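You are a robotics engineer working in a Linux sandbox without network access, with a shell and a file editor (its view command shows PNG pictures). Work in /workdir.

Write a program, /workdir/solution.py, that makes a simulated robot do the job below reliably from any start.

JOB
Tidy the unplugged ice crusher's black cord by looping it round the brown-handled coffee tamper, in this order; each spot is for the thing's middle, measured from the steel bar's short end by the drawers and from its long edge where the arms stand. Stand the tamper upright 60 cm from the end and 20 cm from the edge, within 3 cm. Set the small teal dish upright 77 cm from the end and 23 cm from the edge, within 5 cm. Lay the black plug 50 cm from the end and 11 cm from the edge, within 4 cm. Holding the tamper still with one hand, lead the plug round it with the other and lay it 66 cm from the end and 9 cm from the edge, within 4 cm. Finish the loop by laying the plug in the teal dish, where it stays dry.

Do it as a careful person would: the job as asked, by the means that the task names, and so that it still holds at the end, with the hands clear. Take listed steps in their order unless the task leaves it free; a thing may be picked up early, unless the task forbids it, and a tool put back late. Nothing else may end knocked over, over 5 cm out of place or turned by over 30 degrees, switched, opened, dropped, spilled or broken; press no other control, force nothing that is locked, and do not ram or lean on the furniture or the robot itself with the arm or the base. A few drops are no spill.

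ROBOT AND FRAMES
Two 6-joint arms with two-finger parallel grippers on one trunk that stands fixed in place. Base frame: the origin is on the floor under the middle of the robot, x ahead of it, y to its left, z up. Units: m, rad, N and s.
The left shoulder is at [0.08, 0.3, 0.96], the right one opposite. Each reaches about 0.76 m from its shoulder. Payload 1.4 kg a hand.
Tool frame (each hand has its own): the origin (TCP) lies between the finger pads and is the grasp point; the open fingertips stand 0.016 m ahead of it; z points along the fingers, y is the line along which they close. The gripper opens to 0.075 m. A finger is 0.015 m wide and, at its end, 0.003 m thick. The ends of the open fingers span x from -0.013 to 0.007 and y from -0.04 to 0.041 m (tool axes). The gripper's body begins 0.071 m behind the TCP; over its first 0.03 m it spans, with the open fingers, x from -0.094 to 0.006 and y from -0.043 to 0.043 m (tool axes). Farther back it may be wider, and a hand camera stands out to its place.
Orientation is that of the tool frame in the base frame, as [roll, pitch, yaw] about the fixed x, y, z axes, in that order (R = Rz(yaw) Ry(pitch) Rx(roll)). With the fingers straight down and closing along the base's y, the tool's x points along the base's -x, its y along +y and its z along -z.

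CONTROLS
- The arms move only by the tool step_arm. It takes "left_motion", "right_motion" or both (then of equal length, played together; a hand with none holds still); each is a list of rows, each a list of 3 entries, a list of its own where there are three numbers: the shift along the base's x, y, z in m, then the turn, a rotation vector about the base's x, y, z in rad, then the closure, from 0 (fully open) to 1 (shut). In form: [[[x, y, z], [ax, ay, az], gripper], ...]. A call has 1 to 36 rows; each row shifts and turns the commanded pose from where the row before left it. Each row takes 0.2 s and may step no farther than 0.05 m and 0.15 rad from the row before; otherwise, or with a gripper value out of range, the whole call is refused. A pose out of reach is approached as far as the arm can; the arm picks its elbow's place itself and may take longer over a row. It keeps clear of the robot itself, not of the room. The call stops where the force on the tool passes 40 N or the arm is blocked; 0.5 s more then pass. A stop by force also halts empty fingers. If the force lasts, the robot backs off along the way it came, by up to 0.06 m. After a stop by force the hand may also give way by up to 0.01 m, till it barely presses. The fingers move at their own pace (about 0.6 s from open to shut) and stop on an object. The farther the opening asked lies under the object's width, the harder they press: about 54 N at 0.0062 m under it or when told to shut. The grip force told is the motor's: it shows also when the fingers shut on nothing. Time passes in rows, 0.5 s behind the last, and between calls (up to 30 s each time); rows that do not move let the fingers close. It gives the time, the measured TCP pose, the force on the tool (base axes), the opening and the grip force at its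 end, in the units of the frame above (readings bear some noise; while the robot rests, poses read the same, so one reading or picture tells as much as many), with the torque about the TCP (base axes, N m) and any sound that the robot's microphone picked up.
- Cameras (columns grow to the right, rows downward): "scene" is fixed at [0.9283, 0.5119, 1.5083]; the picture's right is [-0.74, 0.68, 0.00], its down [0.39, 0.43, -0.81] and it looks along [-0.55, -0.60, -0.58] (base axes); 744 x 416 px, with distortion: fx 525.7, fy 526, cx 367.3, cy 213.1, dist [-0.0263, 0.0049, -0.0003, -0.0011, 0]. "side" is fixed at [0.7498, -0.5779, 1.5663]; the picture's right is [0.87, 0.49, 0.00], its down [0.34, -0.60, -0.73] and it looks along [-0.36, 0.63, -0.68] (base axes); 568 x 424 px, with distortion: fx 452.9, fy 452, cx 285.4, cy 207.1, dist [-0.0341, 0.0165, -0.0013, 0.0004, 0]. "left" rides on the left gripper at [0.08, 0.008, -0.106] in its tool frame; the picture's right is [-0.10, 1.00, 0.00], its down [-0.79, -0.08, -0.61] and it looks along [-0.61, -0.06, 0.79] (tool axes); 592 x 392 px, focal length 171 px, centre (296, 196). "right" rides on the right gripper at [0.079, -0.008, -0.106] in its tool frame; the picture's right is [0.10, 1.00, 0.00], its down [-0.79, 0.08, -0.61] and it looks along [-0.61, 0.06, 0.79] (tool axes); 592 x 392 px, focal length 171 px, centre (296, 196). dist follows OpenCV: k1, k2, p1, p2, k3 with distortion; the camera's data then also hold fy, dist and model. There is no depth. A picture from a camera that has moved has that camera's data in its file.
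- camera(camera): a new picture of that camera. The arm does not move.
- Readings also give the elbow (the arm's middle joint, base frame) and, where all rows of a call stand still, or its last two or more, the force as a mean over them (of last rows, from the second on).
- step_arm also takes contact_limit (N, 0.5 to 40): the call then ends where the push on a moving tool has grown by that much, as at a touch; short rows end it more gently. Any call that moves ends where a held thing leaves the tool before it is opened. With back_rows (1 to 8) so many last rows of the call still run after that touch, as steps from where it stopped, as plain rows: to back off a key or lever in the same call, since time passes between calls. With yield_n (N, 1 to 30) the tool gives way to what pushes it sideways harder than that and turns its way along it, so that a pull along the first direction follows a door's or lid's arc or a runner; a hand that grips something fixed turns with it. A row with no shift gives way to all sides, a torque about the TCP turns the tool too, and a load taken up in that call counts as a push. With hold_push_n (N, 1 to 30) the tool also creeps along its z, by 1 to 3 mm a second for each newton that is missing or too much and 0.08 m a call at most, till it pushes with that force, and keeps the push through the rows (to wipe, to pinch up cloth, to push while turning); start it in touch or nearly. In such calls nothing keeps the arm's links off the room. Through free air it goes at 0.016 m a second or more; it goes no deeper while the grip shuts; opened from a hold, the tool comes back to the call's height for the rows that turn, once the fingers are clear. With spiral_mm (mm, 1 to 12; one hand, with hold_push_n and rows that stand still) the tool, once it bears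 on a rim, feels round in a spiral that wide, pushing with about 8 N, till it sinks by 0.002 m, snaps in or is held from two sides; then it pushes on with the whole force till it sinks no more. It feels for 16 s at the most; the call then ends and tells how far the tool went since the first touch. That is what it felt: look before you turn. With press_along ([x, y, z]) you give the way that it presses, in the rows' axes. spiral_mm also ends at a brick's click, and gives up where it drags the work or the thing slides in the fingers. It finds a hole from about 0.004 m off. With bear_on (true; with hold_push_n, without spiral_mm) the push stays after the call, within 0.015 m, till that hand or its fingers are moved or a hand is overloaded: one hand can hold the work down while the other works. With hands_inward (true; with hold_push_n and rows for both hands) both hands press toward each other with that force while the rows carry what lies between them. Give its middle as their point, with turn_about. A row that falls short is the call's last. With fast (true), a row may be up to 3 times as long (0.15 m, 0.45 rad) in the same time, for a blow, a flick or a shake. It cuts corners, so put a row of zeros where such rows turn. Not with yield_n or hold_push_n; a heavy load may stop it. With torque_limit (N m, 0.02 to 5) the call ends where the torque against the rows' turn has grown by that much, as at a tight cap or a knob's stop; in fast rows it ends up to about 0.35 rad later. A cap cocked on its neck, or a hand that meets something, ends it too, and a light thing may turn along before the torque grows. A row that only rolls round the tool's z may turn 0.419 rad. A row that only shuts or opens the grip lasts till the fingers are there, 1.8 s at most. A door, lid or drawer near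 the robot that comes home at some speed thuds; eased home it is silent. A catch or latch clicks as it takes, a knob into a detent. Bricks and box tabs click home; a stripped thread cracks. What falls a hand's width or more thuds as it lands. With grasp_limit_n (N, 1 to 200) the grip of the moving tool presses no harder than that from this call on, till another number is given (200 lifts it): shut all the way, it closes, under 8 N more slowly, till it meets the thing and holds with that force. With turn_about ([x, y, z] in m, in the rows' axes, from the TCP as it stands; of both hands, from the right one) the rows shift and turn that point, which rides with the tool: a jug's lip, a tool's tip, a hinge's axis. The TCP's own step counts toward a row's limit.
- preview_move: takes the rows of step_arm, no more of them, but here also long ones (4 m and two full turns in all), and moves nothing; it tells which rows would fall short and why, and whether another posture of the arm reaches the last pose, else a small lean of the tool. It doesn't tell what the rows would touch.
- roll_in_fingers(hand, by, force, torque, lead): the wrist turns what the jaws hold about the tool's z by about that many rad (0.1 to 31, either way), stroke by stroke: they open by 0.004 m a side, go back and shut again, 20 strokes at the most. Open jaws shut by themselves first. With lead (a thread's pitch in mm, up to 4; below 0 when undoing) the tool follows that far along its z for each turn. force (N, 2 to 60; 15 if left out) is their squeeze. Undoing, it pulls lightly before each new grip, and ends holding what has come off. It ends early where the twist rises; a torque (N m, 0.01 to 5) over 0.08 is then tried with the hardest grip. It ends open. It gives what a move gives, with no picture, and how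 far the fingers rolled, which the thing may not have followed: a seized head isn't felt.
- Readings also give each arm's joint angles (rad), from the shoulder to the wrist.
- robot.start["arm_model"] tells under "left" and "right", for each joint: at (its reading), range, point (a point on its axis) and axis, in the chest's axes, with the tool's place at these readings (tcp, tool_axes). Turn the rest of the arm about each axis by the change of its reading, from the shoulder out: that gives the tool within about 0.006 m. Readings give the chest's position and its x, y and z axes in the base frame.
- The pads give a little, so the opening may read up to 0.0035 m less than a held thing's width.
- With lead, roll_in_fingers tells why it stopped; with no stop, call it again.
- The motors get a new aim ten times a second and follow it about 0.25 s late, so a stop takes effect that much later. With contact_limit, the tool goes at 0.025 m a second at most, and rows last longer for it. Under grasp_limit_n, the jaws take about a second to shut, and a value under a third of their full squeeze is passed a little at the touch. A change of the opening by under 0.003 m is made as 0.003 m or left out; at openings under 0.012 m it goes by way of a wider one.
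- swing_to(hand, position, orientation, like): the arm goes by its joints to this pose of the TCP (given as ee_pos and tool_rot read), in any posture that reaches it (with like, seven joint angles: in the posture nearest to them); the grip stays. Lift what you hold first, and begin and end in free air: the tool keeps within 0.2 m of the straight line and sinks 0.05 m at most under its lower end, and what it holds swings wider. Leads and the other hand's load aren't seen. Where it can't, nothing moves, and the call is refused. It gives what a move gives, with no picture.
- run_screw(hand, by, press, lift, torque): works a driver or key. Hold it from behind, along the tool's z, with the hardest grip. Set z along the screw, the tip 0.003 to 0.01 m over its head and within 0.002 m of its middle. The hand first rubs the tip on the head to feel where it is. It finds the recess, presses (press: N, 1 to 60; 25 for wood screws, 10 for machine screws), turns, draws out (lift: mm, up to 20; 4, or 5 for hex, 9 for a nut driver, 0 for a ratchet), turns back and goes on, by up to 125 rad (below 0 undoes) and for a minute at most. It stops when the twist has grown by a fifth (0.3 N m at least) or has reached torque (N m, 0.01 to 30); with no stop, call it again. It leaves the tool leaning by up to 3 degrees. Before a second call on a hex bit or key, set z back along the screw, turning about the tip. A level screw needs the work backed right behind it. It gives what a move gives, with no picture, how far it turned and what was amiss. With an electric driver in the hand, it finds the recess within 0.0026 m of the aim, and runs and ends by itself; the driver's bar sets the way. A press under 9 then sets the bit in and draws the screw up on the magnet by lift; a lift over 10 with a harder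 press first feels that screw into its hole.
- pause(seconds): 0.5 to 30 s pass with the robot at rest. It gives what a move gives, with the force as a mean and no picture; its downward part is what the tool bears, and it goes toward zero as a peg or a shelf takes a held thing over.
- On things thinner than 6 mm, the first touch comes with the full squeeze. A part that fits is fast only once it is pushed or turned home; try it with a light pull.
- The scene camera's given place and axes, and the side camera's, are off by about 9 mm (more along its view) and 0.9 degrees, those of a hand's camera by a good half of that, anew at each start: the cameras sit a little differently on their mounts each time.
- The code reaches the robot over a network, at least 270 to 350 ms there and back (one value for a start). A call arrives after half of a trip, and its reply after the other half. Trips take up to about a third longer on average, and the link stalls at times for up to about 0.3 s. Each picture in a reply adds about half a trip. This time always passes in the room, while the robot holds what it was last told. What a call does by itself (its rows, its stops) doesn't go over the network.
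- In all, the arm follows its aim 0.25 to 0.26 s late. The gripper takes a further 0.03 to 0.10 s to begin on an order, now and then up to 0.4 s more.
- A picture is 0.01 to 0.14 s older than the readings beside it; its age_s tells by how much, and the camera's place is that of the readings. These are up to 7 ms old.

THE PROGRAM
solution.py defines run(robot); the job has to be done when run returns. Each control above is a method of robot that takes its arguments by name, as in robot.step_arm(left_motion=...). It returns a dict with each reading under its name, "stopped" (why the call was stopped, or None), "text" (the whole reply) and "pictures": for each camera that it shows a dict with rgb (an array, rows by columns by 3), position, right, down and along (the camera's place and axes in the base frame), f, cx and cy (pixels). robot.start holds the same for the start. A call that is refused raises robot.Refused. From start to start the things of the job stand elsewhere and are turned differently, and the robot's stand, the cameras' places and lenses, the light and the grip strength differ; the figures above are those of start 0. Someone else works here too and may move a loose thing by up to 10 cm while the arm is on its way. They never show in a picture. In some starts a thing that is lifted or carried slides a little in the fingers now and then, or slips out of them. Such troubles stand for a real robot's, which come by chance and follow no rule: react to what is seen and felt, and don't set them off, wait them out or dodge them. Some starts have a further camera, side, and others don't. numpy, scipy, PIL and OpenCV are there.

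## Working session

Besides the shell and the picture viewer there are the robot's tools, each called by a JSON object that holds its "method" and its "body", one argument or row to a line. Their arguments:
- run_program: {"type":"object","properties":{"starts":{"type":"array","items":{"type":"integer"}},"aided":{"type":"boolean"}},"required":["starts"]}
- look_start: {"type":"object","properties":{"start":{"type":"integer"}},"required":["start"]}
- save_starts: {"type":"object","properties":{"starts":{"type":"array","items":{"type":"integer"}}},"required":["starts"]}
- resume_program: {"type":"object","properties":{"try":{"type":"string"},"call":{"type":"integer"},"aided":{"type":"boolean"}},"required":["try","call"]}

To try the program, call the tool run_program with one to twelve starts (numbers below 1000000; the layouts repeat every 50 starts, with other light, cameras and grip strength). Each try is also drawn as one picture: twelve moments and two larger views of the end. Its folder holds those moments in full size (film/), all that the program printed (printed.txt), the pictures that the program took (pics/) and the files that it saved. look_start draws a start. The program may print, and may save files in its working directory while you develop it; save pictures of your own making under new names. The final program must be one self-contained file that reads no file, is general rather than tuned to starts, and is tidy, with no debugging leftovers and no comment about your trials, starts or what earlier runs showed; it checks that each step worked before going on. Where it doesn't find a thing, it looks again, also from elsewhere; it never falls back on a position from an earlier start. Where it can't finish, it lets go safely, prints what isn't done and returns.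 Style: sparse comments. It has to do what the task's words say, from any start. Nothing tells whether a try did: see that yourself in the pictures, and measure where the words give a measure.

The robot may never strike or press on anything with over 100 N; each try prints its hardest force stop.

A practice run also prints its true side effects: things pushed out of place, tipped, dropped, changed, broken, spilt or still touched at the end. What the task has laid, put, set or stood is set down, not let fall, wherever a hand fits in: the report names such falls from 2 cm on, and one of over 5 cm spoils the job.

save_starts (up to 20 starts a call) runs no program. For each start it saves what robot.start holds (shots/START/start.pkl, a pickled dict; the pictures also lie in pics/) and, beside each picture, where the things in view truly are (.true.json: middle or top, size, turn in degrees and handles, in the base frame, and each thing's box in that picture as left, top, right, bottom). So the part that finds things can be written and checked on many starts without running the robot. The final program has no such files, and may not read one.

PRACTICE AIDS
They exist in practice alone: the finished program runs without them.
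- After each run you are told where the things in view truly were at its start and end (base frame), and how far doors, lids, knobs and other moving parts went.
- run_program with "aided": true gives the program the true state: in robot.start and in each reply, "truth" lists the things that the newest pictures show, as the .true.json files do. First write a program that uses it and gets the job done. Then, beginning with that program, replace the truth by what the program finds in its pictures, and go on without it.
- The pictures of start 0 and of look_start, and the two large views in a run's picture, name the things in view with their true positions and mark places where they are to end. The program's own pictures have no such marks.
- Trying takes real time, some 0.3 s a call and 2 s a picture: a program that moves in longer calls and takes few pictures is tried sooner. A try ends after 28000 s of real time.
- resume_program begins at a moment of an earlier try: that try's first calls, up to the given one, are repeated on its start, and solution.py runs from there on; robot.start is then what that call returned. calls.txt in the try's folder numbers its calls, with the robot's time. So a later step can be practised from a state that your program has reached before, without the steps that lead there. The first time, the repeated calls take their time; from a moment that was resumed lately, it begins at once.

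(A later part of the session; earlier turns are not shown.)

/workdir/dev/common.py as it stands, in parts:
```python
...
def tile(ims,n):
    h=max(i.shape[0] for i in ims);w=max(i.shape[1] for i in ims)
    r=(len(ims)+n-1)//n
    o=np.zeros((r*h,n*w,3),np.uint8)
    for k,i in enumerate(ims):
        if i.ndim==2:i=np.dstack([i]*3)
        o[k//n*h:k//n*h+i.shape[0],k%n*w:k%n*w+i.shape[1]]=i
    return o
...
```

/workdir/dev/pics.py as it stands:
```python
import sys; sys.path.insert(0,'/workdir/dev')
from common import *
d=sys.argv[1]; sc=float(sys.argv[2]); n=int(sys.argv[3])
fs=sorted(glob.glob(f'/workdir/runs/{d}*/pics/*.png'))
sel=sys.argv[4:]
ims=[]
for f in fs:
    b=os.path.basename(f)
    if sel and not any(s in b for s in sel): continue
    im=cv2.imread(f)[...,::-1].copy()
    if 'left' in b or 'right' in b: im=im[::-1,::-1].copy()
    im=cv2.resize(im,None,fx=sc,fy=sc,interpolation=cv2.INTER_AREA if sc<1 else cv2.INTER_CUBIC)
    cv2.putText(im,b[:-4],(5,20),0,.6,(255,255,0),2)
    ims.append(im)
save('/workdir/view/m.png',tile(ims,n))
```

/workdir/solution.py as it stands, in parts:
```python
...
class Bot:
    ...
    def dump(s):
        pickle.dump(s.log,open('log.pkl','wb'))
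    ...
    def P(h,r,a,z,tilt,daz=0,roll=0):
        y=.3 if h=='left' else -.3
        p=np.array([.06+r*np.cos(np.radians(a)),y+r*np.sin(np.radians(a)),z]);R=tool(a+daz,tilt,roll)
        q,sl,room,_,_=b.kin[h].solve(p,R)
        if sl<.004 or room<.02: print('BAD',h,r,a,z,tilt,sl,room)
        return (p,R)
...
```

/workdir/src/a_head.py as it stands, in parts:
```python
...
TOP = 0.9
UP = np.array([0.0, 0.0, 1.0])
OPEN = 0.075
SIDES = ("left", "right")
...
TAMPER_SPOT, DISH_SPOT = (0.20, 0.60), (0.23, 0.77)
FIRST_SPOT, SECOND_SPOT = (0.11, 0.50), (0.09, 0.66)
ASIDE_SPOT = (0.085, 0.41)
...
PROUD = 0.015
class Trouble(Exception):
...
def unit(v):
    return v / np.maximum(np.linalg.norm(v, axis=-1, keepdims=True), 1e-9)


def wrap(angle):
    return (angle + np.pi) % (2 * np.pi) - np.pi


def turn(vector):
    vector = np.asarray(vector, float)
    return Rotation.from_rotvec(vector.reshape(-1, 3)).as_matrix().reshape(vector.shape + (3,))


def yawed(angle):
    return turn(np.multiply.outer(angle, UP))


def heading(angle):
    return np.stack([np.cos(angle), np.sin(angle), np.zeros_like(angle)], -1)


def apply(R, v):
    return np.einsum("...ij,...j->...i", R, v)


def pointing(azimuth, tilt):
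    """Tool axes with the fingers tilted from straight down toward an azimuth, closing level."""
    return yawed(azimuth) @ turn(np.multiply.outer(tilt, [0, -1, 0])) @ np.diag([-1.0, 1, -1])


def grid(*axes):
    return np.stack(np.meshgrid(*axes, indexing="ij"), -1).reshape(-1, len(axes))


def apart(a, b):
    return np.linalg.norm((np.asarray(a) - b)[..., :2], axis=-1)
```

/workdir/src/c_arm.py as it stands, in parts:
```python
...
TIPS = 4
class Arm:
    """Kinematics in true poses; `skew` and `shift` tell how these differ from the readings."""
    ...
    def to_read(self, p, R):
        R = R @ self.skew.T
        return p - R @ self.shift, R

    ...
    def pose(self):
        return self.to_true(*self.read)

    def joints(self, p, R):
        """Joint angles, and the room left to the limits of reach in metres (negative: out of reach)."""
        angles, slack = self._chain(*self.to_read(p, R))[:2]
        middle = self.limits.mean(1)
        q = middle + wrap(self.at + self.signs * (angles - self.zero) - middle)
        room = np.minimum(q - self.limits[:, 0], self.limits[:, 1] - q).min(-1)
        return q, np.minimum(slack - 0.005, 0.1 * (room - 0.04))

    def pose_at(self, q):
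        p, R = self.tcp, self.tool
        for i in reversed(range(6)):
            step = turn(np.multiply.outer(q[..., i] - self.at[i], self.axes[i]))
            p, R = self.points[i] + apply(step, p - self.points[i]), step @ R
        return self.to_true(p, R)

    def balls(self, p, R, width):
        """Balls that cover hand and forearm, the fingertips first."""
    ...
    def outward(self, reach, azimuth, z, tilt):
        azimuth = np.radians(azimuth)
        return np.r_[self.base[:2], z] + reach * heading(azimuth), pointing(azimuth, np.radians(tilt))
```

```bash
cd /workdir; cat > src/d_plan.py <<'E'

# ---------------------------------------------------------------- planning

@dataclass
class Grasps:
    """Candidate tool poses at a thing."""
    p: np.ndarray
    R: np.ndarray
    cost: np.ndarray
    opening: float

    def __getitem__(self, index):
        return Grasps(self.p[index], self.R[index], self.cost[index], self.opening)


def aimed(closing, most_askew, tilts):
    """Tool axes that close about along a line, with how far each is askew of it."""
    azimuth, tilt = np.radians(grid(np.arange(-180, 180, 6), tilts)).T
    along = pointing(azimuth, tilt)[..., 2][(tilt > 0) | (azimuth == 0)]
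    askew = np.abs(np.arcsin(np.clip(along @ closing, -1, 1)))
    along, askew = along[askew < most_askew], askew[askew < most_askew]
    y = unit(closing - along * (along @ closing)[:, None])
    R = np.stack([np.cross(y, along), y, along], -1)
    return np.concatenate([R, R * [-1, -1, 1]]), np.tile(askew, 2)


def tamper_grasps(tamper, height=0.068, rolls=(0,)):
    azimuth, tilt, roll = np.radians(grid(np.arange(-110, 111, 4), np.arange(14, 80, 4), rolls)).T
    R = pointing(azimuth, tilt) @ yawed(roll)
    return Grasps(tamper.at + height * UP, R, (tilt - 0.8) ** 2 + 3 * roll ** 2, OPEN)


def dish_grasps(dish):
    found = []
    for out in heading(np.radians(np.arange(0, 360, 10))):
        down = unit(-0.017 * out - 0.037 * UP)
        R, askew = aimed(unit(0.037 * out - 0.017 * UP), 0.35, np.arange(15, 66, 3))
        lean = np.arccos(np.clip(R[..., 2] @ down, -1, 1))
        p = np.tile(dish.at + 0.0435 * out + 0.037 * UP + 0.006 * down, (len(R), 1))
        found.append([a[lean < 0.75] for a in (p, R, 12 * askew ** 2 + 2 * lean ** 2)])
    return Grasps(*map(np.concatenate, zip(*found)), 0.04)


def plug_grasps(plug):
    found = []
    for axis, penalty in ((0, 0.0), (2, 0.6), (1, 2.5)):
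        closing = plug.axes[:, axis]
        if abs(closing[2]) < 0.6:
            R, askew = aimed(closing, 0.6, np.arange(0, 60, 4))
            p = plug.middle - 0.002 * R[..., 2]
            dip = 0.016 * -R[:, 2, 2] + 0.04 * np.abs(R[:, 2, 1]) + 0.01 * np.abs(R[:, 2, 0])
            p[:, 2] = np.maximum(p[:, 2], TOP + 0.004 + dip)
            found.append((p, R, penalty + 5 * askew ** 2 + 0.5 * (1 + R[:, 2, 2]) + 60 * (p[:, 2] - plug.middle[2])))
    return Grasps(*map(np.concatenate, zip(*found)), OPEN)


def backed_off(p, R, distance=0.065):
    return p + distance * unit(0.5 * UP - R[..., 2]), R


def line(start, end, count):
    t = np.linspace(0, 1, count)[:, None]
    swing = Rotation.from_matrix(end[1] @ start[1].T).as_rotvec()
    return start[0] + t * (end[0] - start[0]), turn(t * swing) @ start[1]


class Planner:
    def __init__(self, world, arms):
        self.world, self.arms = world, arms

    def gaps(self, arm, p, R, width, touching=(), other=None):
        """Room between the arm and the bar's top, and between the arm and all else."""
        centres, radii = arm.balls(p, R, width)
        world = self.world
        off_edge = np.maximum(world.lip - 0.02 - centres[..., 0], 0)
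        floor = np.hypot(off_edge, np.maximum(centres[..., 2] - TOP, 0)) - radii
        floor[..., TIPS:] -= 0.005
        rest = world.room(centres, radii, touching, 3 * TIPS)
        mate = self.arms[SIDES[arm.side == "left"]]
        near, size = mate.balls(*(other or mate.pose), mate.width)
        flat = centres.reshape(-1, 3)
        close = np.linalg.norm(flat - near.mean(0), axis=1) < 0.4
        between = np.full(len(flat), 0.1)
        if close.any():
            between[close] = (np.linalg.norm(flat[close, None] - near, axis=-1) - size).min(1)
        between = between.reshape(centres.shape[:-1]) - radii
        return floor.min(-1), np.minimum(rest, between).min(-1)

    def strain(self, arm, p, R, width, touching=(), other=None):
        """A cost for standing at these poses; infinite where the arm can't."""
        reach = arm.joints(p, R)[1]
        cost = np.full(reach.shape, np.inf)
        ok = reach > 0
        if ok.any():
            floor, rest = self.gaps(arm, p[ok], R[ok], width, touching, other)
            tight = 3 * np.maximum(1 - rest / 0.03, 0) ** 2 + np.maximum(1 - reach[ok] / 0.015, 0) ** 2
            cost[ok] = np.where((floor > -0.001) & (rest > -0.003), tight, np.inf)
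        return cost

    def feasible(self, arm, thing, grasps, keep=250):
        grasps = grasps[arm.joints(grasps.p, grasps.R)[1] > 0]
        grasps.cost = (grasps.cost + self.strain(arm, grasps.p, grasps.R, grasps.opening, (thing.name,))
                       + 0.3 * self.strain(arm, *backed_off(grasps.p, grasps.R), grasps.opening, (thing.name,))
                       + self.world.on_cord(thing, *arm.balls(grasps.p, grasps.R, grasps.opening)))
        order = np.argsort(grasps.cost)
        order = order[np.isfinite(grasps.cost[order])]
        return grasps[order[::max(1, len(order) // (4 * keep))][:4 * keep]]

    def carry(self, arm, thing, grasp, goal, spin, lift, bow):
        """Tool poses from the grasp to the goal: up, across on a bow, down."""
        t = np.linspace(0, 1, 17)
        travel = goal - thing.at
        track = thing.at + np.outer(t, travel) + np.outer(bow * 4 * t * (1 - t), np.cross(UP, unit(travel * [1, 1, 0])))
        track[:, 2] = np.interp(t, [0, 0.3, 0.6, 1], TOP + np.array(lift)[[0, 0, 1, 1]])
        track = np.vstack([thing.at, track, goal])
        spun = yawed(spin * np.r_[0, t, 1])
        return track + apply(spun, grasp[0] - thing.at), spun @ grasp[1], track

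    def transfer(self, arm, thing, grasps, goal, spin_cost, lift, bows=(0, 0.04, -0.04, 0.09, -0.09), into=()):
        """The cheapest grasp and carry that bring the thing to the goal, as (cost, path, spin), or None."""
        grasps = self.feasible(arm, thing, grasps)
        touching = (thing.name, *into)
        index, spin = grid(np.arange(len(grasps.p)), np.radians(np.arange(-200, 201, 8))).T
        index = index.astype(int)
        p, R = goal + apply(yawed(spin), grasps.p[index] - thing.at), yawed(spin) @ grasps.R[index]
        cost = grasps.cost[index] + spin_cost(spin)
        cost[arm.joints(p, R)[1] <= 0] = np.inf
        for t in (0.25, 0.5, 0.75):
            part = yawed(t * spin)
            midway = thing.at + t * (goal - thing.at) + apply(part, grasps.p[index] - thing.at) + max(lift) * UP
            cost[arm.joints(midway, part @ grasps.R[index])[1] <= 0] = np.inf
        order = np.argsort(cost)[:min(np.isfinite(cost).sum(), 4000)]
        cost = (cost[order] + self.strain(arm, p[order], R[order], thing.release, touching)
                + 0.3 * self.strain(arm, *backed_off(p[order], R[order]), thing.release, touching))
        best = None
        for k in np.argsort(cost)[:60]:
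            if not np.isfinite(cost[k]) or best and cost[k] > best[0]:
                break
            i, angle = index[order[k]], spin[order[k]]
            for rank, bow in enumerate(bows):
                *path, track = self.carry(arm, thing, (grasps.p[i], grasps.R[i]), goal, angle, lift, bow)
                total = (cost[k] + 0.1 * rank + self.strain(arm, *path, thing.held, touching).mean()
                         + self.world.sweep(thing, track, into))
                smooth = np.abs(np.diff(arm.joints(*path)[0], axis=0)).max() < 0.6
                if smooth and np.isfinite(total) and (best is None or total < best[0]):
                    best = total, path, angle
        return best

    def route(self, arm, p, R):
        """A free path by the joints to this pose, by way of up to two other postures."""
        start, end = arm.joints(*arm.pose)[0], arm.joints(p, R)[0]
        ends = arm.pose_at(np.array([start, end]))
        floor, rest = (gap.min() for gap in self.gaps(arm, *ends, arm.width))
        rng = np.random.default_rng(0)
        t = np.linspace(0, 1, 10)[:-1, None, None]
        best = (np.inf, None)
        for spread, count in ((0, 1), (0.2, 120), (0.45, 200)):
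            raised = np.array([0, -0.6, 0, 0, 0, 0]) * spread
            noise = spread * (rng.normal(size=(count, 6)) + 0.5 * rng.normal(size=(2, count, 6))) + raised
            share = rng.uniform(0, 0.35, (count, 1))
            knots = [start, start + share * (end - start) + noise[0], end - share * (end - start) + noise[1], end]
            knots = [np.broadcast_to(np.clip(k, *arm.limits.T), (count, 6)) for k in knots]
            q = np.concatenate([a + t * (b - a) for a, b in zip(knots, knots[1:])] + [knots[-1][None]])
            path = arm.pose_at(q)
            below, around = self.gaps(arm, *path, arm.width)
            back, reach = arm.joints(*path)
            steps = np.linalg.norm(np.diff(path[0], axis=0), axis=-1)
            squeeze = np.maximum(1 - np.minimum(below, around) / 0.035, 0) ** 2
            cost = (steps * (1 + 12 * squeeze[1:])).sum(0) + 0.04 * np.linalg.norm(np.diff(q, axis=0), axis=-1).sum(0)
            ok = ((below.min(0) > min(floor - 0.002, 0.008)) & (around.min(0) > min(rest - 0.002, 0.012))
                  & (reach.min(0) > min(reach[0, 0], reach[-1, 0], 0) - 0.001) & (np.abs(back - q).max((0, 2)) < 0.05))
            cost[~ok] = np.inf
            k = cost.argmin()
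            if cost[k] < best[0]:
                best = cost[k], (path[0][:, k], path[1][:, k])
            if best[1] is not None and (spread > 0 or squeeze.max() < 0.05):
                return best[1]
        raise Trouble(f"the {arm.side} arm has no free way")


# ---------------------------------------------------------------- moving

class Blocked(Trouble):
    pass


class Rig:
    def __init__(self, robot):
        self.robot = robot
        chest = np.array(robot.start["chest position"])
        self.arms = {side: Arm(side, robot.start["arm_model"][side], chest) for side in SIDES}
        self.note(robot.start)

    def note(self, reply):
        for side, arm in self.arms.items():
            arm.read = (np.array(reply[f"{side}_ee_pos"]),
                        Rotation.from_euler("xyz", reply[f"{side}_tool_rot"]).as_matrix())
            arm.width = reply[f"{side}_gripper_width"]
        return reply

    def send(self, arm, rows, **options):
        reply = self.note(self.robot.step_arm(**{f"{arm.side}_motion": rows}, **options))
        LOG("step", arm.side, len(rows), reply)  #DEV
        return reply["stopped"]

    def follow(self, arm, path, speed, **options):
        """Runs along true poses, at so many metres a row; tells why it stopped early, if it did."""
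        p, R = arm.to_read(*path)
        p, R = np.vstack([arm.read[0], p]), np.concatenate([arm.read[1][None], R])
        swings = Rotation.from_matrix(R[1:] @ R[:-1].transpose(0, 2, 1)).as_rotvec()
        effort = np.maximum(np.linalg.norm(np.diff(p, axis=0), axis=1) / speed,
                            np.linalg.norm(swings, axis=1) / min(0.13, 6 * speed)) + 1e-6
        clock = np.r_[0, np.cumsum(effort)]
        at = np.interp(np.linspace(0, clock[-1], int(np.ceil(clock[-1])) + 1), clock, np.arange(len(p)))
        k = np.minimum(at.astype(int), len(swings) - 1)
        t = (at - k)[:, None]
        p, R = p[k] + t * (p[k + 1] - p[k]), turn(t * swings[k]) @ R[k]
        swings = Rotation.from_matrix(R[1:] @ R[:-1].transpose(0, 2, 1)).as_rotvec()
        rows = [[shift.tolist(), swing.tolist(), arm.closure] for shift, swing in zip(np.diff(p, axis=0), swings)]
        for first in range(0, len(rows), 36):
            stopped = self.send(arm, rows[first:first + 36], **options)
            if stopped:
                return stopped
            if np.linalg.norm(arm.read[0] - p[min(first + 36, len(rows))]) > 0.03 and first + 36 < len(rows):
                return "fell short"
        return None

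    def straight(self, arm, p, R, speed=0.012, within=0.003, tries=3):
        for _ in range(tries):
            stopped = self.follow(arm, line(arm.pose, (p, R), 2), speed)
            if stopped or np.linalg.norm(arm.pose[0] - p) < within:
                return stopped
        return None

    def fingers(self, arm, opening, force=200):
        arm.closure = float(np.clip(1 - opening / OPEN, 0, 1))
        self.send(arm, [[[0, 0, 0], [0, 0, 0], arm.closure]] * 3, grasp_limit_n=force)

    def picture(self, camera):
        reply = self.robot.camera(camera=camera)
        LOG("pic", camera, 0, reply)  #DEV
        return reply["pictures"][camera]

E
cat > src/b_world.py <<'E'

# ---------------------------------------------------------------- what stands on the bar

# Radius and height; width in the grip, and the opening that lets go.
SIZES = {"tamper": (0.0275, 0.088, 0.036, OPEN), "dish": (0.045, 0.037, 0.004, 0.035),
         "plug": (0.027, 0.045, 0.036, 0.06), "jigger": (0.024, 0.086, 0, 0)}
CRUSHER = np.array([0.25, 0.19, 0.32])
DISH_FLOOR = 0.007


@dataclass
class Thing:
    name: str
    at: np.ndarray
    score: float = 1.0
    middle: np.ndarray = None
    axes: np.ndarray = None

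    def __post_init__(self):
        self.radius, self.height, self.held, self.release = SIZES[self.name]


@dataclass
class World:
    lip: float = 0.3
    end: float = None
    crusher: np.ndarray = None
    things: dict = field(default_factory=dict)
    cord: np.ndarray = None

    def spot(self, measures):
        return np.array([self.lip - PROUD + measures[0], self.end + measures[1], TOP])

    def room(self, centres, radii, touching=(), exempt=0):
        """Distance of balls from the things; the first `exempt` balls may touch those named."""
        room = np.full(centres.shape[:-1], 0.1)
        for thing in self.things.values():
            gap = np.hypot(np.maximum(apart(centres, thing.at) - thing.radius, 0),
                           np.maximum(centres[..., 2] - thing.at[2] - thing.height, 0)) - radii
            if thing.name in touching:
                gap[..., :exempt] = 0.1
                gap += 0.01
            room = np.minimum(room, gap)
        if self.crusher is not None:
            outside = np.abs(centres - self.crusher - CRUSHER * [0.5, 0, 0.5]) - CRUSHER / 2
            room = np.minimum(room, np.linalg.norm(np.maximum(outside, 0), axis=-1) - radii)
        return room

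    def sweep(self, thing, track, into=()):
        """A cost for carrying a thing's foot along this track."""
        cost = 0.0
        for other in self.things.values():
            if other.name not in (thing.name, *into):
                gap = apart(track, other.at) - thing.radius - other.radius
                gap = np.maximum(gap, track[:, 2] - other.at[2] - other.height)
                if gap.min() < min(0.004, gap[0] - 0.002, gap[-1] - 0.002):
                    return np.inf
                cost += 6 * (np.maximum(1 - gap / 0.03, 0) ** 2).mean()
        return cost

    def on_cord(self, thing, centres, radii):
        return 0.0

E
cat > dev/devlog.py <<'E'

import pickle, time
_LOG=[]; _TRUTH={}; _OUT=open('notes.txt','w'); _LAST=[None]
def LOG(kind,who,n,reply):
    for t in reply.get('truth') or []: _TRUTH[t['name']]=t
    if kind=='pic': _LOG.append((_TAG[0],reply,_LAST[0]))
    else:
        _LAST[0]={k:v for k,v in reply.items() if k not in('pictures','arm_model')}
        if kind=='start': _LOG.append(('start',reply,_LAST[0]))
        extra=[l for l in reply['text'].split('\n') if not l.startswith(('left_','right_','clock','chest','left joints','right joints','pictures'))]
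        if who: NOTE(' ',kind,who,n,'t',reply['clock'],reply[who+'_ee_pos'],'F',reply[who+'_force'],'w',reply[who+'_gripper_width'],reply[who+'_grip_force'],reply['stopped'] or '',*extra)
_TAG=['']
def NOTE(*a):
    print(*[np.round(x,3) if isinstance(x,(np.ndarray,float)) else x for x in a],file=_OUT,flush=True)
def TAG(t): _TAG[0]=t; NOTE('==',t)
def DUMP(): pickle.dump(_LOG,open('log.pkl','wb'))
E
cat > dev/aided1.py <<'E'

NAMES={'tamper':'coffee tamper','dish':'olive dish','plug':'ice crusher plug','jigger':'copper jigger'}
class Job:
    def __init__(s,robot):
        LOG('start',None,0,robot.start)
        s.rig=Rig(robot); s.arms=s.rig.arms; s.left,s.right=s.arms['left'],s.arms['right']
        s.world=World(); s.plan=Planner(s.world,s.arms); s.theta=None
        s.update()
    def update(s):
        c=_TRUTH['steel bar top']['top'];w=s.world
        w.lip,w.end=c[0]-.36,c[1]-1.143; w.crusher=np.array([c[0]-.055,c[1]-.55,TOP])
        for n,t in NAMES.items():
            t=_TRUTH[t];th=Thing(n,np.r_[t['centre'][:2],TOP]);w.things[n]=th
            if n=='plug':
                y=np.radians(t['yaw']);th.axes=yawed(y);th.middle=np.array(t['centre'])+[0,0,.010 if t['tilt']<30 else 0]
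                phi=y-np.pi/2
                s.theta=(np.radians(-30)+(phi+np.radians(30))%(2*np.pi)) if s.theta is None else s.theta+wrap(phi-s.theta)
    def look(s,*cams):
        for c in cams: s.rig.picture(c)
        s.update()
        t=_TRUTH['ice crusher plug'];print(_TAG[0],'plug',(np.array(t['centre'])-s.world.spot((0,0))).round(3),'theta',round(np.degrees(s.theta)),'tilt',t['tilt'],'tamper',(s.world.things['tamper'].at-s.world.spot((0,0)))[:2].round(3),'dish',(s.world.things['dish'].at-s.world.spot((0,0)))[:2].round(3))
    def go(s,arm,p,R):
        s.rig.follow(arm,s.plan.route(arm,p,R),.035)
    def home(s,arm):
        s.go(arm,*arm.outward(.27,10 if arm is s.left else -10,1.1,28))
    def grasp(s,arm,th,p,R,opening,force=200):
        s.go(arm,*backed_off(p,R)); s.rig.fingers(arm,opening); s.rig.straight(arm,*backed_off(p,R),tries=1)
        s.rig.picture(arm.side)
        s.rig.straight(arm,p,R); s.rig.fingers(arm,0,force); s.rig.picture(arm.side)
    def release(s,arm,opening):
        s.rig.fingers(arm,opening); s.rig.straight(arm,*backed_off(*arm.pose),tries=1); s.rig.fingers(arm,OPEN)
    def move(s,arm,name,gr,goal,sc,lift,**kw):
        th=s.world.things[name];t=time.time()
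        plan=s.plan.transfer(arm,th,gr(th),goal,sc,lift,**kw)
        if plan is None: raise Trouble('no plan '+name)
        cost,(P,R),spin=plan
        NOTE('plan',name,arm.side,cost,'spin',np.degrees(spin),'tilt',np.degrees(np.arccos(-R[0,2,2])),'y',R[0,:,1],time.time()-t)
        s.grasp(arm,th,P[0],R[0],gr(th).opening)
        off=arm.pose[0]-P[0]
        s.rig.straight(arm,P[1]+off,R[1]);s.rig.follow(arm,(P[2:-1]+off,R[2:-1]),.015);s.rig.straight(arm,P[-2]+off,R[-1])
        s.rig.picture('scene')
        s.rig.straight(arm,P[-1]+off-.002*UP,R[-1],speed=.008,tries=2)
        s.release(arm,th.release)
        if name=='plug': s.theta+=spin
        s.look(arm.side,'scene','side')
    def run(s):
        w=s.world;L,Rr=s.left,s.right
        for a in(L,Rr):
            s.rig.straight(a,a.pose[0]*[1,1,0]+[0,0,max(.97,a.pose[0][2])],a.pose[1],.03,tries=1); s.go(a,*a.outward(.3,-10 if a is L else 0,1.11,30))
        TAG('survey');s.look('left','right')
        def face(t,k=1.): return lambda sp:k*(s.theta+sp-np.radians(t))**2
        for i in range(3):
            TAG('aside');s.move(Rr,'plug',plug_grasps,w.spot(ASIDE_SPOT),face(-40),(.012,.012))
            if abs(np.degrees(s.theta)+30)<50: break
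        s.home(Rr)
        TAG('tamper');s.move(L,'tamper',tamper_grasps,w.spot(TAMPER_SPOT),lambda sp:.1*sp**2,(.015,.015))
        TAG('dish');s.move(L,'dish',dish_grasps,w.spot(DISH_SPOT),lambda sp:.1*sp**2,(.015,.015))
        TAG('first');s.move(Rr,'plug',plug_grasps,w.spot(FIRST_SPOT),face(0),(.012,.012))
        TAG('hold');goal=w.spot(SECOND_SPOT)+[-.013,-.01,0]
        g=tamper_grasps(w.things['tamper'],.073,(-20,-10,0,10));g.p=g.p-.004*g.R[...,2];g.cost*=.1
        mate=(goal+.03*UP,pointing(np.radians(15),np.radians(42)))
        ok=np.isfinite(s.plan.strain(L,g.p,g.R,.04,('tamper',),(mate[0]-[.2,.2,0],mate[1])));g=g[ok]
        rw=Rr.width;Rr.width=.06
        gap=s.plan.gaps(L,g.p,g.R,.036,('tamper',),mate)[1];Rr.width=rw
        k=np.argmax(gap-.01*g.cost);NOTE('hold gap',gap[k],g.R[k,:,2])
        s.grasp(L,None,g.p[k],g.R[k],OPEN,20)
        TAG('second');s.move(Rr,'plug',plug_grasps,goal,face(0,.3),(.012,.012),bows=(-.025,-.01,-.04))
        s.home(Rr);s.release(L,OPEN)
        TAG('last');s.move(L,'plug',plug_grasps,w.things['dish'].at+DISH_FLOOR*UP,face(-80,.5),(.05,.05),into=('dish',))
        s.home(L);s.look('scene','side','left')
def run(robot):
    try: Job(robot).run()
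    except Trouble as e: print('TROUBLE',e)
    finally: DUMP()
E
cat src/a_head.py dev/devlog.py src/b_world.py src/c_arm.py src/d_plan.py dev/aided1.py > solution.py; python3 -c "import ast;ast.parse(open('solution.py').read())"
```

```text
(no output)
```

{"method": "run_program", "body": {
  "starts": [9],
  "aided": true
}}

```text
start 9: the program crashed; ended at 102 s after 69 calls; force stops 0; side effects: none; picture: runs/007_start9/film.png
truly, at the start (base frame, m): coffee tamper middle [0.464, 0.089, 0.944], turned 176.0 degrees; steel bar top top [0.73, 0.45, 0.9], turned -90.0 degrees; olive dish middle [0.41, 0.3, 0.918], turned 99.0 degrees; ice crusher plug middle [0.515, -0.277, 0.921], turned -179.0 degrees; copper jigger middle [0.45, -0.4, 0.943], turned 90.0 degrees; ice crusher cord middle [0.562, -0.123, 0.915]; spoon drawer middle [0.573, -0.4, 0.722], slid to 0.0 (shut 0.0, open 0.46); ice maker flap middle [0.341, 0.665, 0.671], turned to -0.0 degrees (shut 0.0, open 95.0); juice cupboard door middle [0.36, 0.139, 0.474], turned to 0.0 degrees (shut 0.0, open 105.0)
truly, at the end (base frame, m): coffee tamper middle [0.464, 0.089, 0.944], turned 176.0 degrees; steel bar top top [0.73, 0.45, 0.9], turned -90.0 degrees; olive dish middle [0.41, 0.3, 0.918], turned 99.0 degrees; ice crusher plug middle [0.441, -0.288, 0.921], turned 123.0 degrees; copper jigger middle [0.45, -0.4, 0.943], turned 90.0 degrees; ice crusher cord middle [0.55, -0.147, 0.916]; teaspoon middle [0.442, -0.275, 0.692], turned -78.0 degrees
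truly, parts that move: spoon drawer slides from 0 (shut) to 460 (open) mm: 0 at the start, 0 to 0 on the way, 0 at the end; ice maker flap turns from 0 (shut) to 95 (open) degrees: -0 at the start, -0 to -0 on the way, -0 at the end; juice cupboard door turns from 0 (shut) to 105 (open) degrees: 0 at the start, 0 to 0 on the way, 0 at the end
survey plug [0.16  0.416 0.021] theta 91 tilt 8 tamper [0.109 0.782] dish [0.055 0.993]
aside plug [0.091 0.409 0.021] theta 45 tilt 9 tamper [0.109 0.782] dish [0.055 0.993]
aside plug [0.083 0.404 0.021] theta 33 tilt 10 tamper [0.109 0.782] dish [0.055 0.993]
aside plug [0.086 0.405 0.021] theta 33 tilt 11 tamper [0.109 0.782] dish [0.055 0.993]
Traceback (most recent call last):
  File "solution.py", line 554, in run
    try: Job(robot).run()
         ~~~~~~~~~~~~~~^^
  File "solution.py", line 538, in run
    TAG('tamper');s.move(L,'tamper',tamper_grasps,w.spot(TAMPER_SPOT),lambda sp:.1*sp**2,(.015,.015))
                  ~~~~~~^^^^^^^^^^^^^^^^^^^^^^^^^^^^^^^^^^^^^^^^^^^^^^^^^^^^^^^^^^^^^^^^^^^^^^^^^^^^^
  File "solution.py", line 516, in move
    plan=s.plan.transfer(arm,th,gr(th),goal,sc,lift,**kw)
  File "solution.py", line 360, in transfer
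    grasps = self.feasible(arm, thing, grasps)
  File "solution.py", line 340, in feasible
    grasps = grasps[arm.joints(grasps.p, grasps.R)[1] > 0]
             ~~~~~~^^^^^^^^^^^^^^^^^^^^^^^^^^^^^^^^^^^^^^^
  File "solution.py", line 252, in __getitem__
    return Grasps(self.p[index], self.R[index], self.cost[index], self.opening)
                  ~~~~~~^^^^^^^
IndexError: boolean index did not match indexed array along axis 0; size of axis is 3 but size of corresponding boolean axis is 952
```

```bash
cd /workdir; cut -c1-170 runs/007_start9/notes.txt | head -50; python3 dev/pics.py 007 0.62 4 _scene _right
```

```text
  step left 3 t 1.4 [0.3044, 0.2986, 0.965] F [-1.5, -1.2, -1.6] w 0.075 0.1 
  step left 5 t 3.3 [0.3587, 0.2494, 1.1108] F [3.0, -0.4, 3.0] w 0.075 0.0 
  step right 3 t 4.8 [0.3052, -0.3023, 0.9636] F [-0.2, 0.3, -3.5] w 0.075 0.1 
  step right 5 t 6.7 [0.3629, -0.3011, 1.1139] F [-3.3, -1.1, -4.9] w 0.075 0.1 
== survey
== aside
plan plug right 0.616 spin -112.0 tilt 12.0 y [-0.992  0.004 -0.123] 0.183
  step right 13 t 11.8 [0.5076, -0.2857, 1.0019] F [-8.7, -0.5, -4.0] w 0.075 0.1 
  step right 3 t 13.2 [0.5077, -0.2856, 1.002] F [-6.9, -0.8, -3.2] w 0.075 0.1 
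  step right 1 t 14.4 [0.5099, -0.2852, 0.9981] F [2.9, 0.1, 2.2] w 0.075 0.1 
  step right 6 t 17.0 [0.5151, -0.2778, 0.929] F [5.2, 0.1, 1.7] w 0.075 0.2 
  step right 1 t 18.1 [0.5132, -0.2759, 0.927] F [6.5, 0.3, -1.4] w 0.075 0.1 
  step right 1 t 19.3 [0.5144, -0.276, 0.9325] F [8.0, -0.8, -0.2] w 0.075 0.0 
  step right 3 t 21.0 [0.5144, -0.2763, 0.9325] F [2.9, 0.2, 0.2] w 0.036 51.8 
  step right 2 t 23.1 [0.5142, -0.276, 0.943] F [-6.7, -1.0, -4.1] w 0.036 51.7 
  step right 22 t 28.4 [0.4419, -0.2775, 0.947] F [6.1, 0.5, -0.1] w 0.036 51.4 
  step right 1 t 29.5 [0.4363, -0.2828, 0.946] F [5.5, 1.3, 0.4] w 0.036 51.6 
  step right 1 t 30.7 [0.439, -0.2821, 0.9452] F [6.3, 1.4, 1.2] w 0.036 51.1 
  step right 2 t 32.5 [0.4409, -0.2817, 0.9341] F [4.8, 0.6, 1.7] w 0.036 50.7 
  step right 1 t 33.6 [0.4411, -0.2818, 0.9327] F [1.1, 0.4, 0.8] w 0.036 51.0 
  step right 3 t 35.4 [0.441, -0.282, 0.9328] F [0.6, 1.0, 0.9] w 0.06 0.2 
  step right 6 t 37.4 [0.4337, -0.2774, 0.9905] F [-6.2, -1.0, -5.5] w 0.06 0.2 
  step right 3 t 39.1 [0.4343, -0.2775, 0.9909] F [3.9, -0.3, -0.6] w 0.075 0.0 
== aside
plan plug right 0.147 spin -88.0 tilt 20.0 y [-0.703  0.711 -0.017] 0.164
  step right 10 t 43.9 [0.4349, -0.292, 0.9987] F [3.2, 0.3, 2.0] w 0.075 0.0 
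  step right 3 t 45.4 [0.4349, -0.292, 0.9988] F [4.2, -0.3, 1.8] w 0.075 0.0 
  step right 1 t 46.5 [0.4345, -0.2937, 0.9964] F [4.4, -0.3, 1.7] w 0.075 0.1 
  step right 6 t 49.2 [0.4455, -0.2869, 0.9387] F [0.1, -0.6, 2.3] w 0.075 0.1 
  step right 1 t 50.3 [0.4447, -0.2851, 0.9301] F [-2.0, 0.0, 1.3] w 0.075 0.2 
  step right 3 t 52.2 [0.4446, -0.2845, 0.9296] F [0.5, -0.3, 0.0] w 0.036 51.4 
  step right 2 t 54.1 [0.4438, -0.2837, 0.9384] F [-4.0, -0.4, -2.6] w 0.036 52.0 
  step right 1 t 55.2 [0.4439, -0.2842, 0.9394] F [3.4, -0.4, -0.3] w 0.036 51.6 
  step right 18 t 59.7 [0.4386, -0.282, 0.9453] F [-4.4, -0.3, -2.0] w 0.036 51.9 
  step right 1 t 60.8 [0.4398, -0.2816, 0.9437] F [0.8, -1.0, 0.8] w 0.036 51.6 
  step right 3 t 62.9 [0.4382, -0.2831, 0.9285] F [3.3, 1.8, 3.5] w 0.036 51.9 
  step right 3 t 65.2 [0.438, -0.2824, 0.9284] F [0.7, 0.3, 0.1] w 0.06 0.1 
  step right 6 t 67.3 [0.4271, -0.2758, 0.9803] F [-2.2, -0.9, -3.2] w 0.06 0.0 
  step right 3 t 69.0 [0.4272, -0.2755, 0.982] F [1.3, -0.8, -1.0] w 0.075 0.0 
== aside
plan plug right 0.218 spin -64.0 tilt 12.0 y [-0.535  0.843 -0.053] 0.199
  step right 11 t 74.1 [0.428, -0.2901, 1.005] F [-5.1, 0.9, -3.1] w 0.075 0.1 
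  step right 3 t 75.6 [0.4281, -0.2902, 1.005] F [-4.5, 0.1, -3.0] w 0.075 0.0 
  step right 1 t 76.8 [0.4303, -0.2907, 1.0005] F [-1.4, -0.5, 1.2] w 0.075 0.0 
  step right 6 t 79.6 [0.4387, -0.2906, 0.933] F [-3.5, -0.8, 1.7] w 0.075 0.1 
  step right 3 t 81.5 [0.4387, -0.2906, 0.932] F [-2.2, -0.6, 1.1] w 0.037 52.1 
  step right 2 t 83.5 [0.4367, -0.29, 0.9378] F [-7.0, -0.4, -2.8] w 0.037 51.5 
  step right 1 t 84.6 [0.4384, -0.2909, 0.942] F [-0.1, -0.3, -1.7] w 0.037 51.4 
  step right 13 t 88.2 [0.4402, -0.2822, 0.9486] F [-0.8, 0.1, -1.0] w 0.037 51.4 
  step right 1 t 89.3 [0.4412, -0.2846, 0.9466] F [-0.5, 0.6, 0.6] w 0.037 51.9 
```

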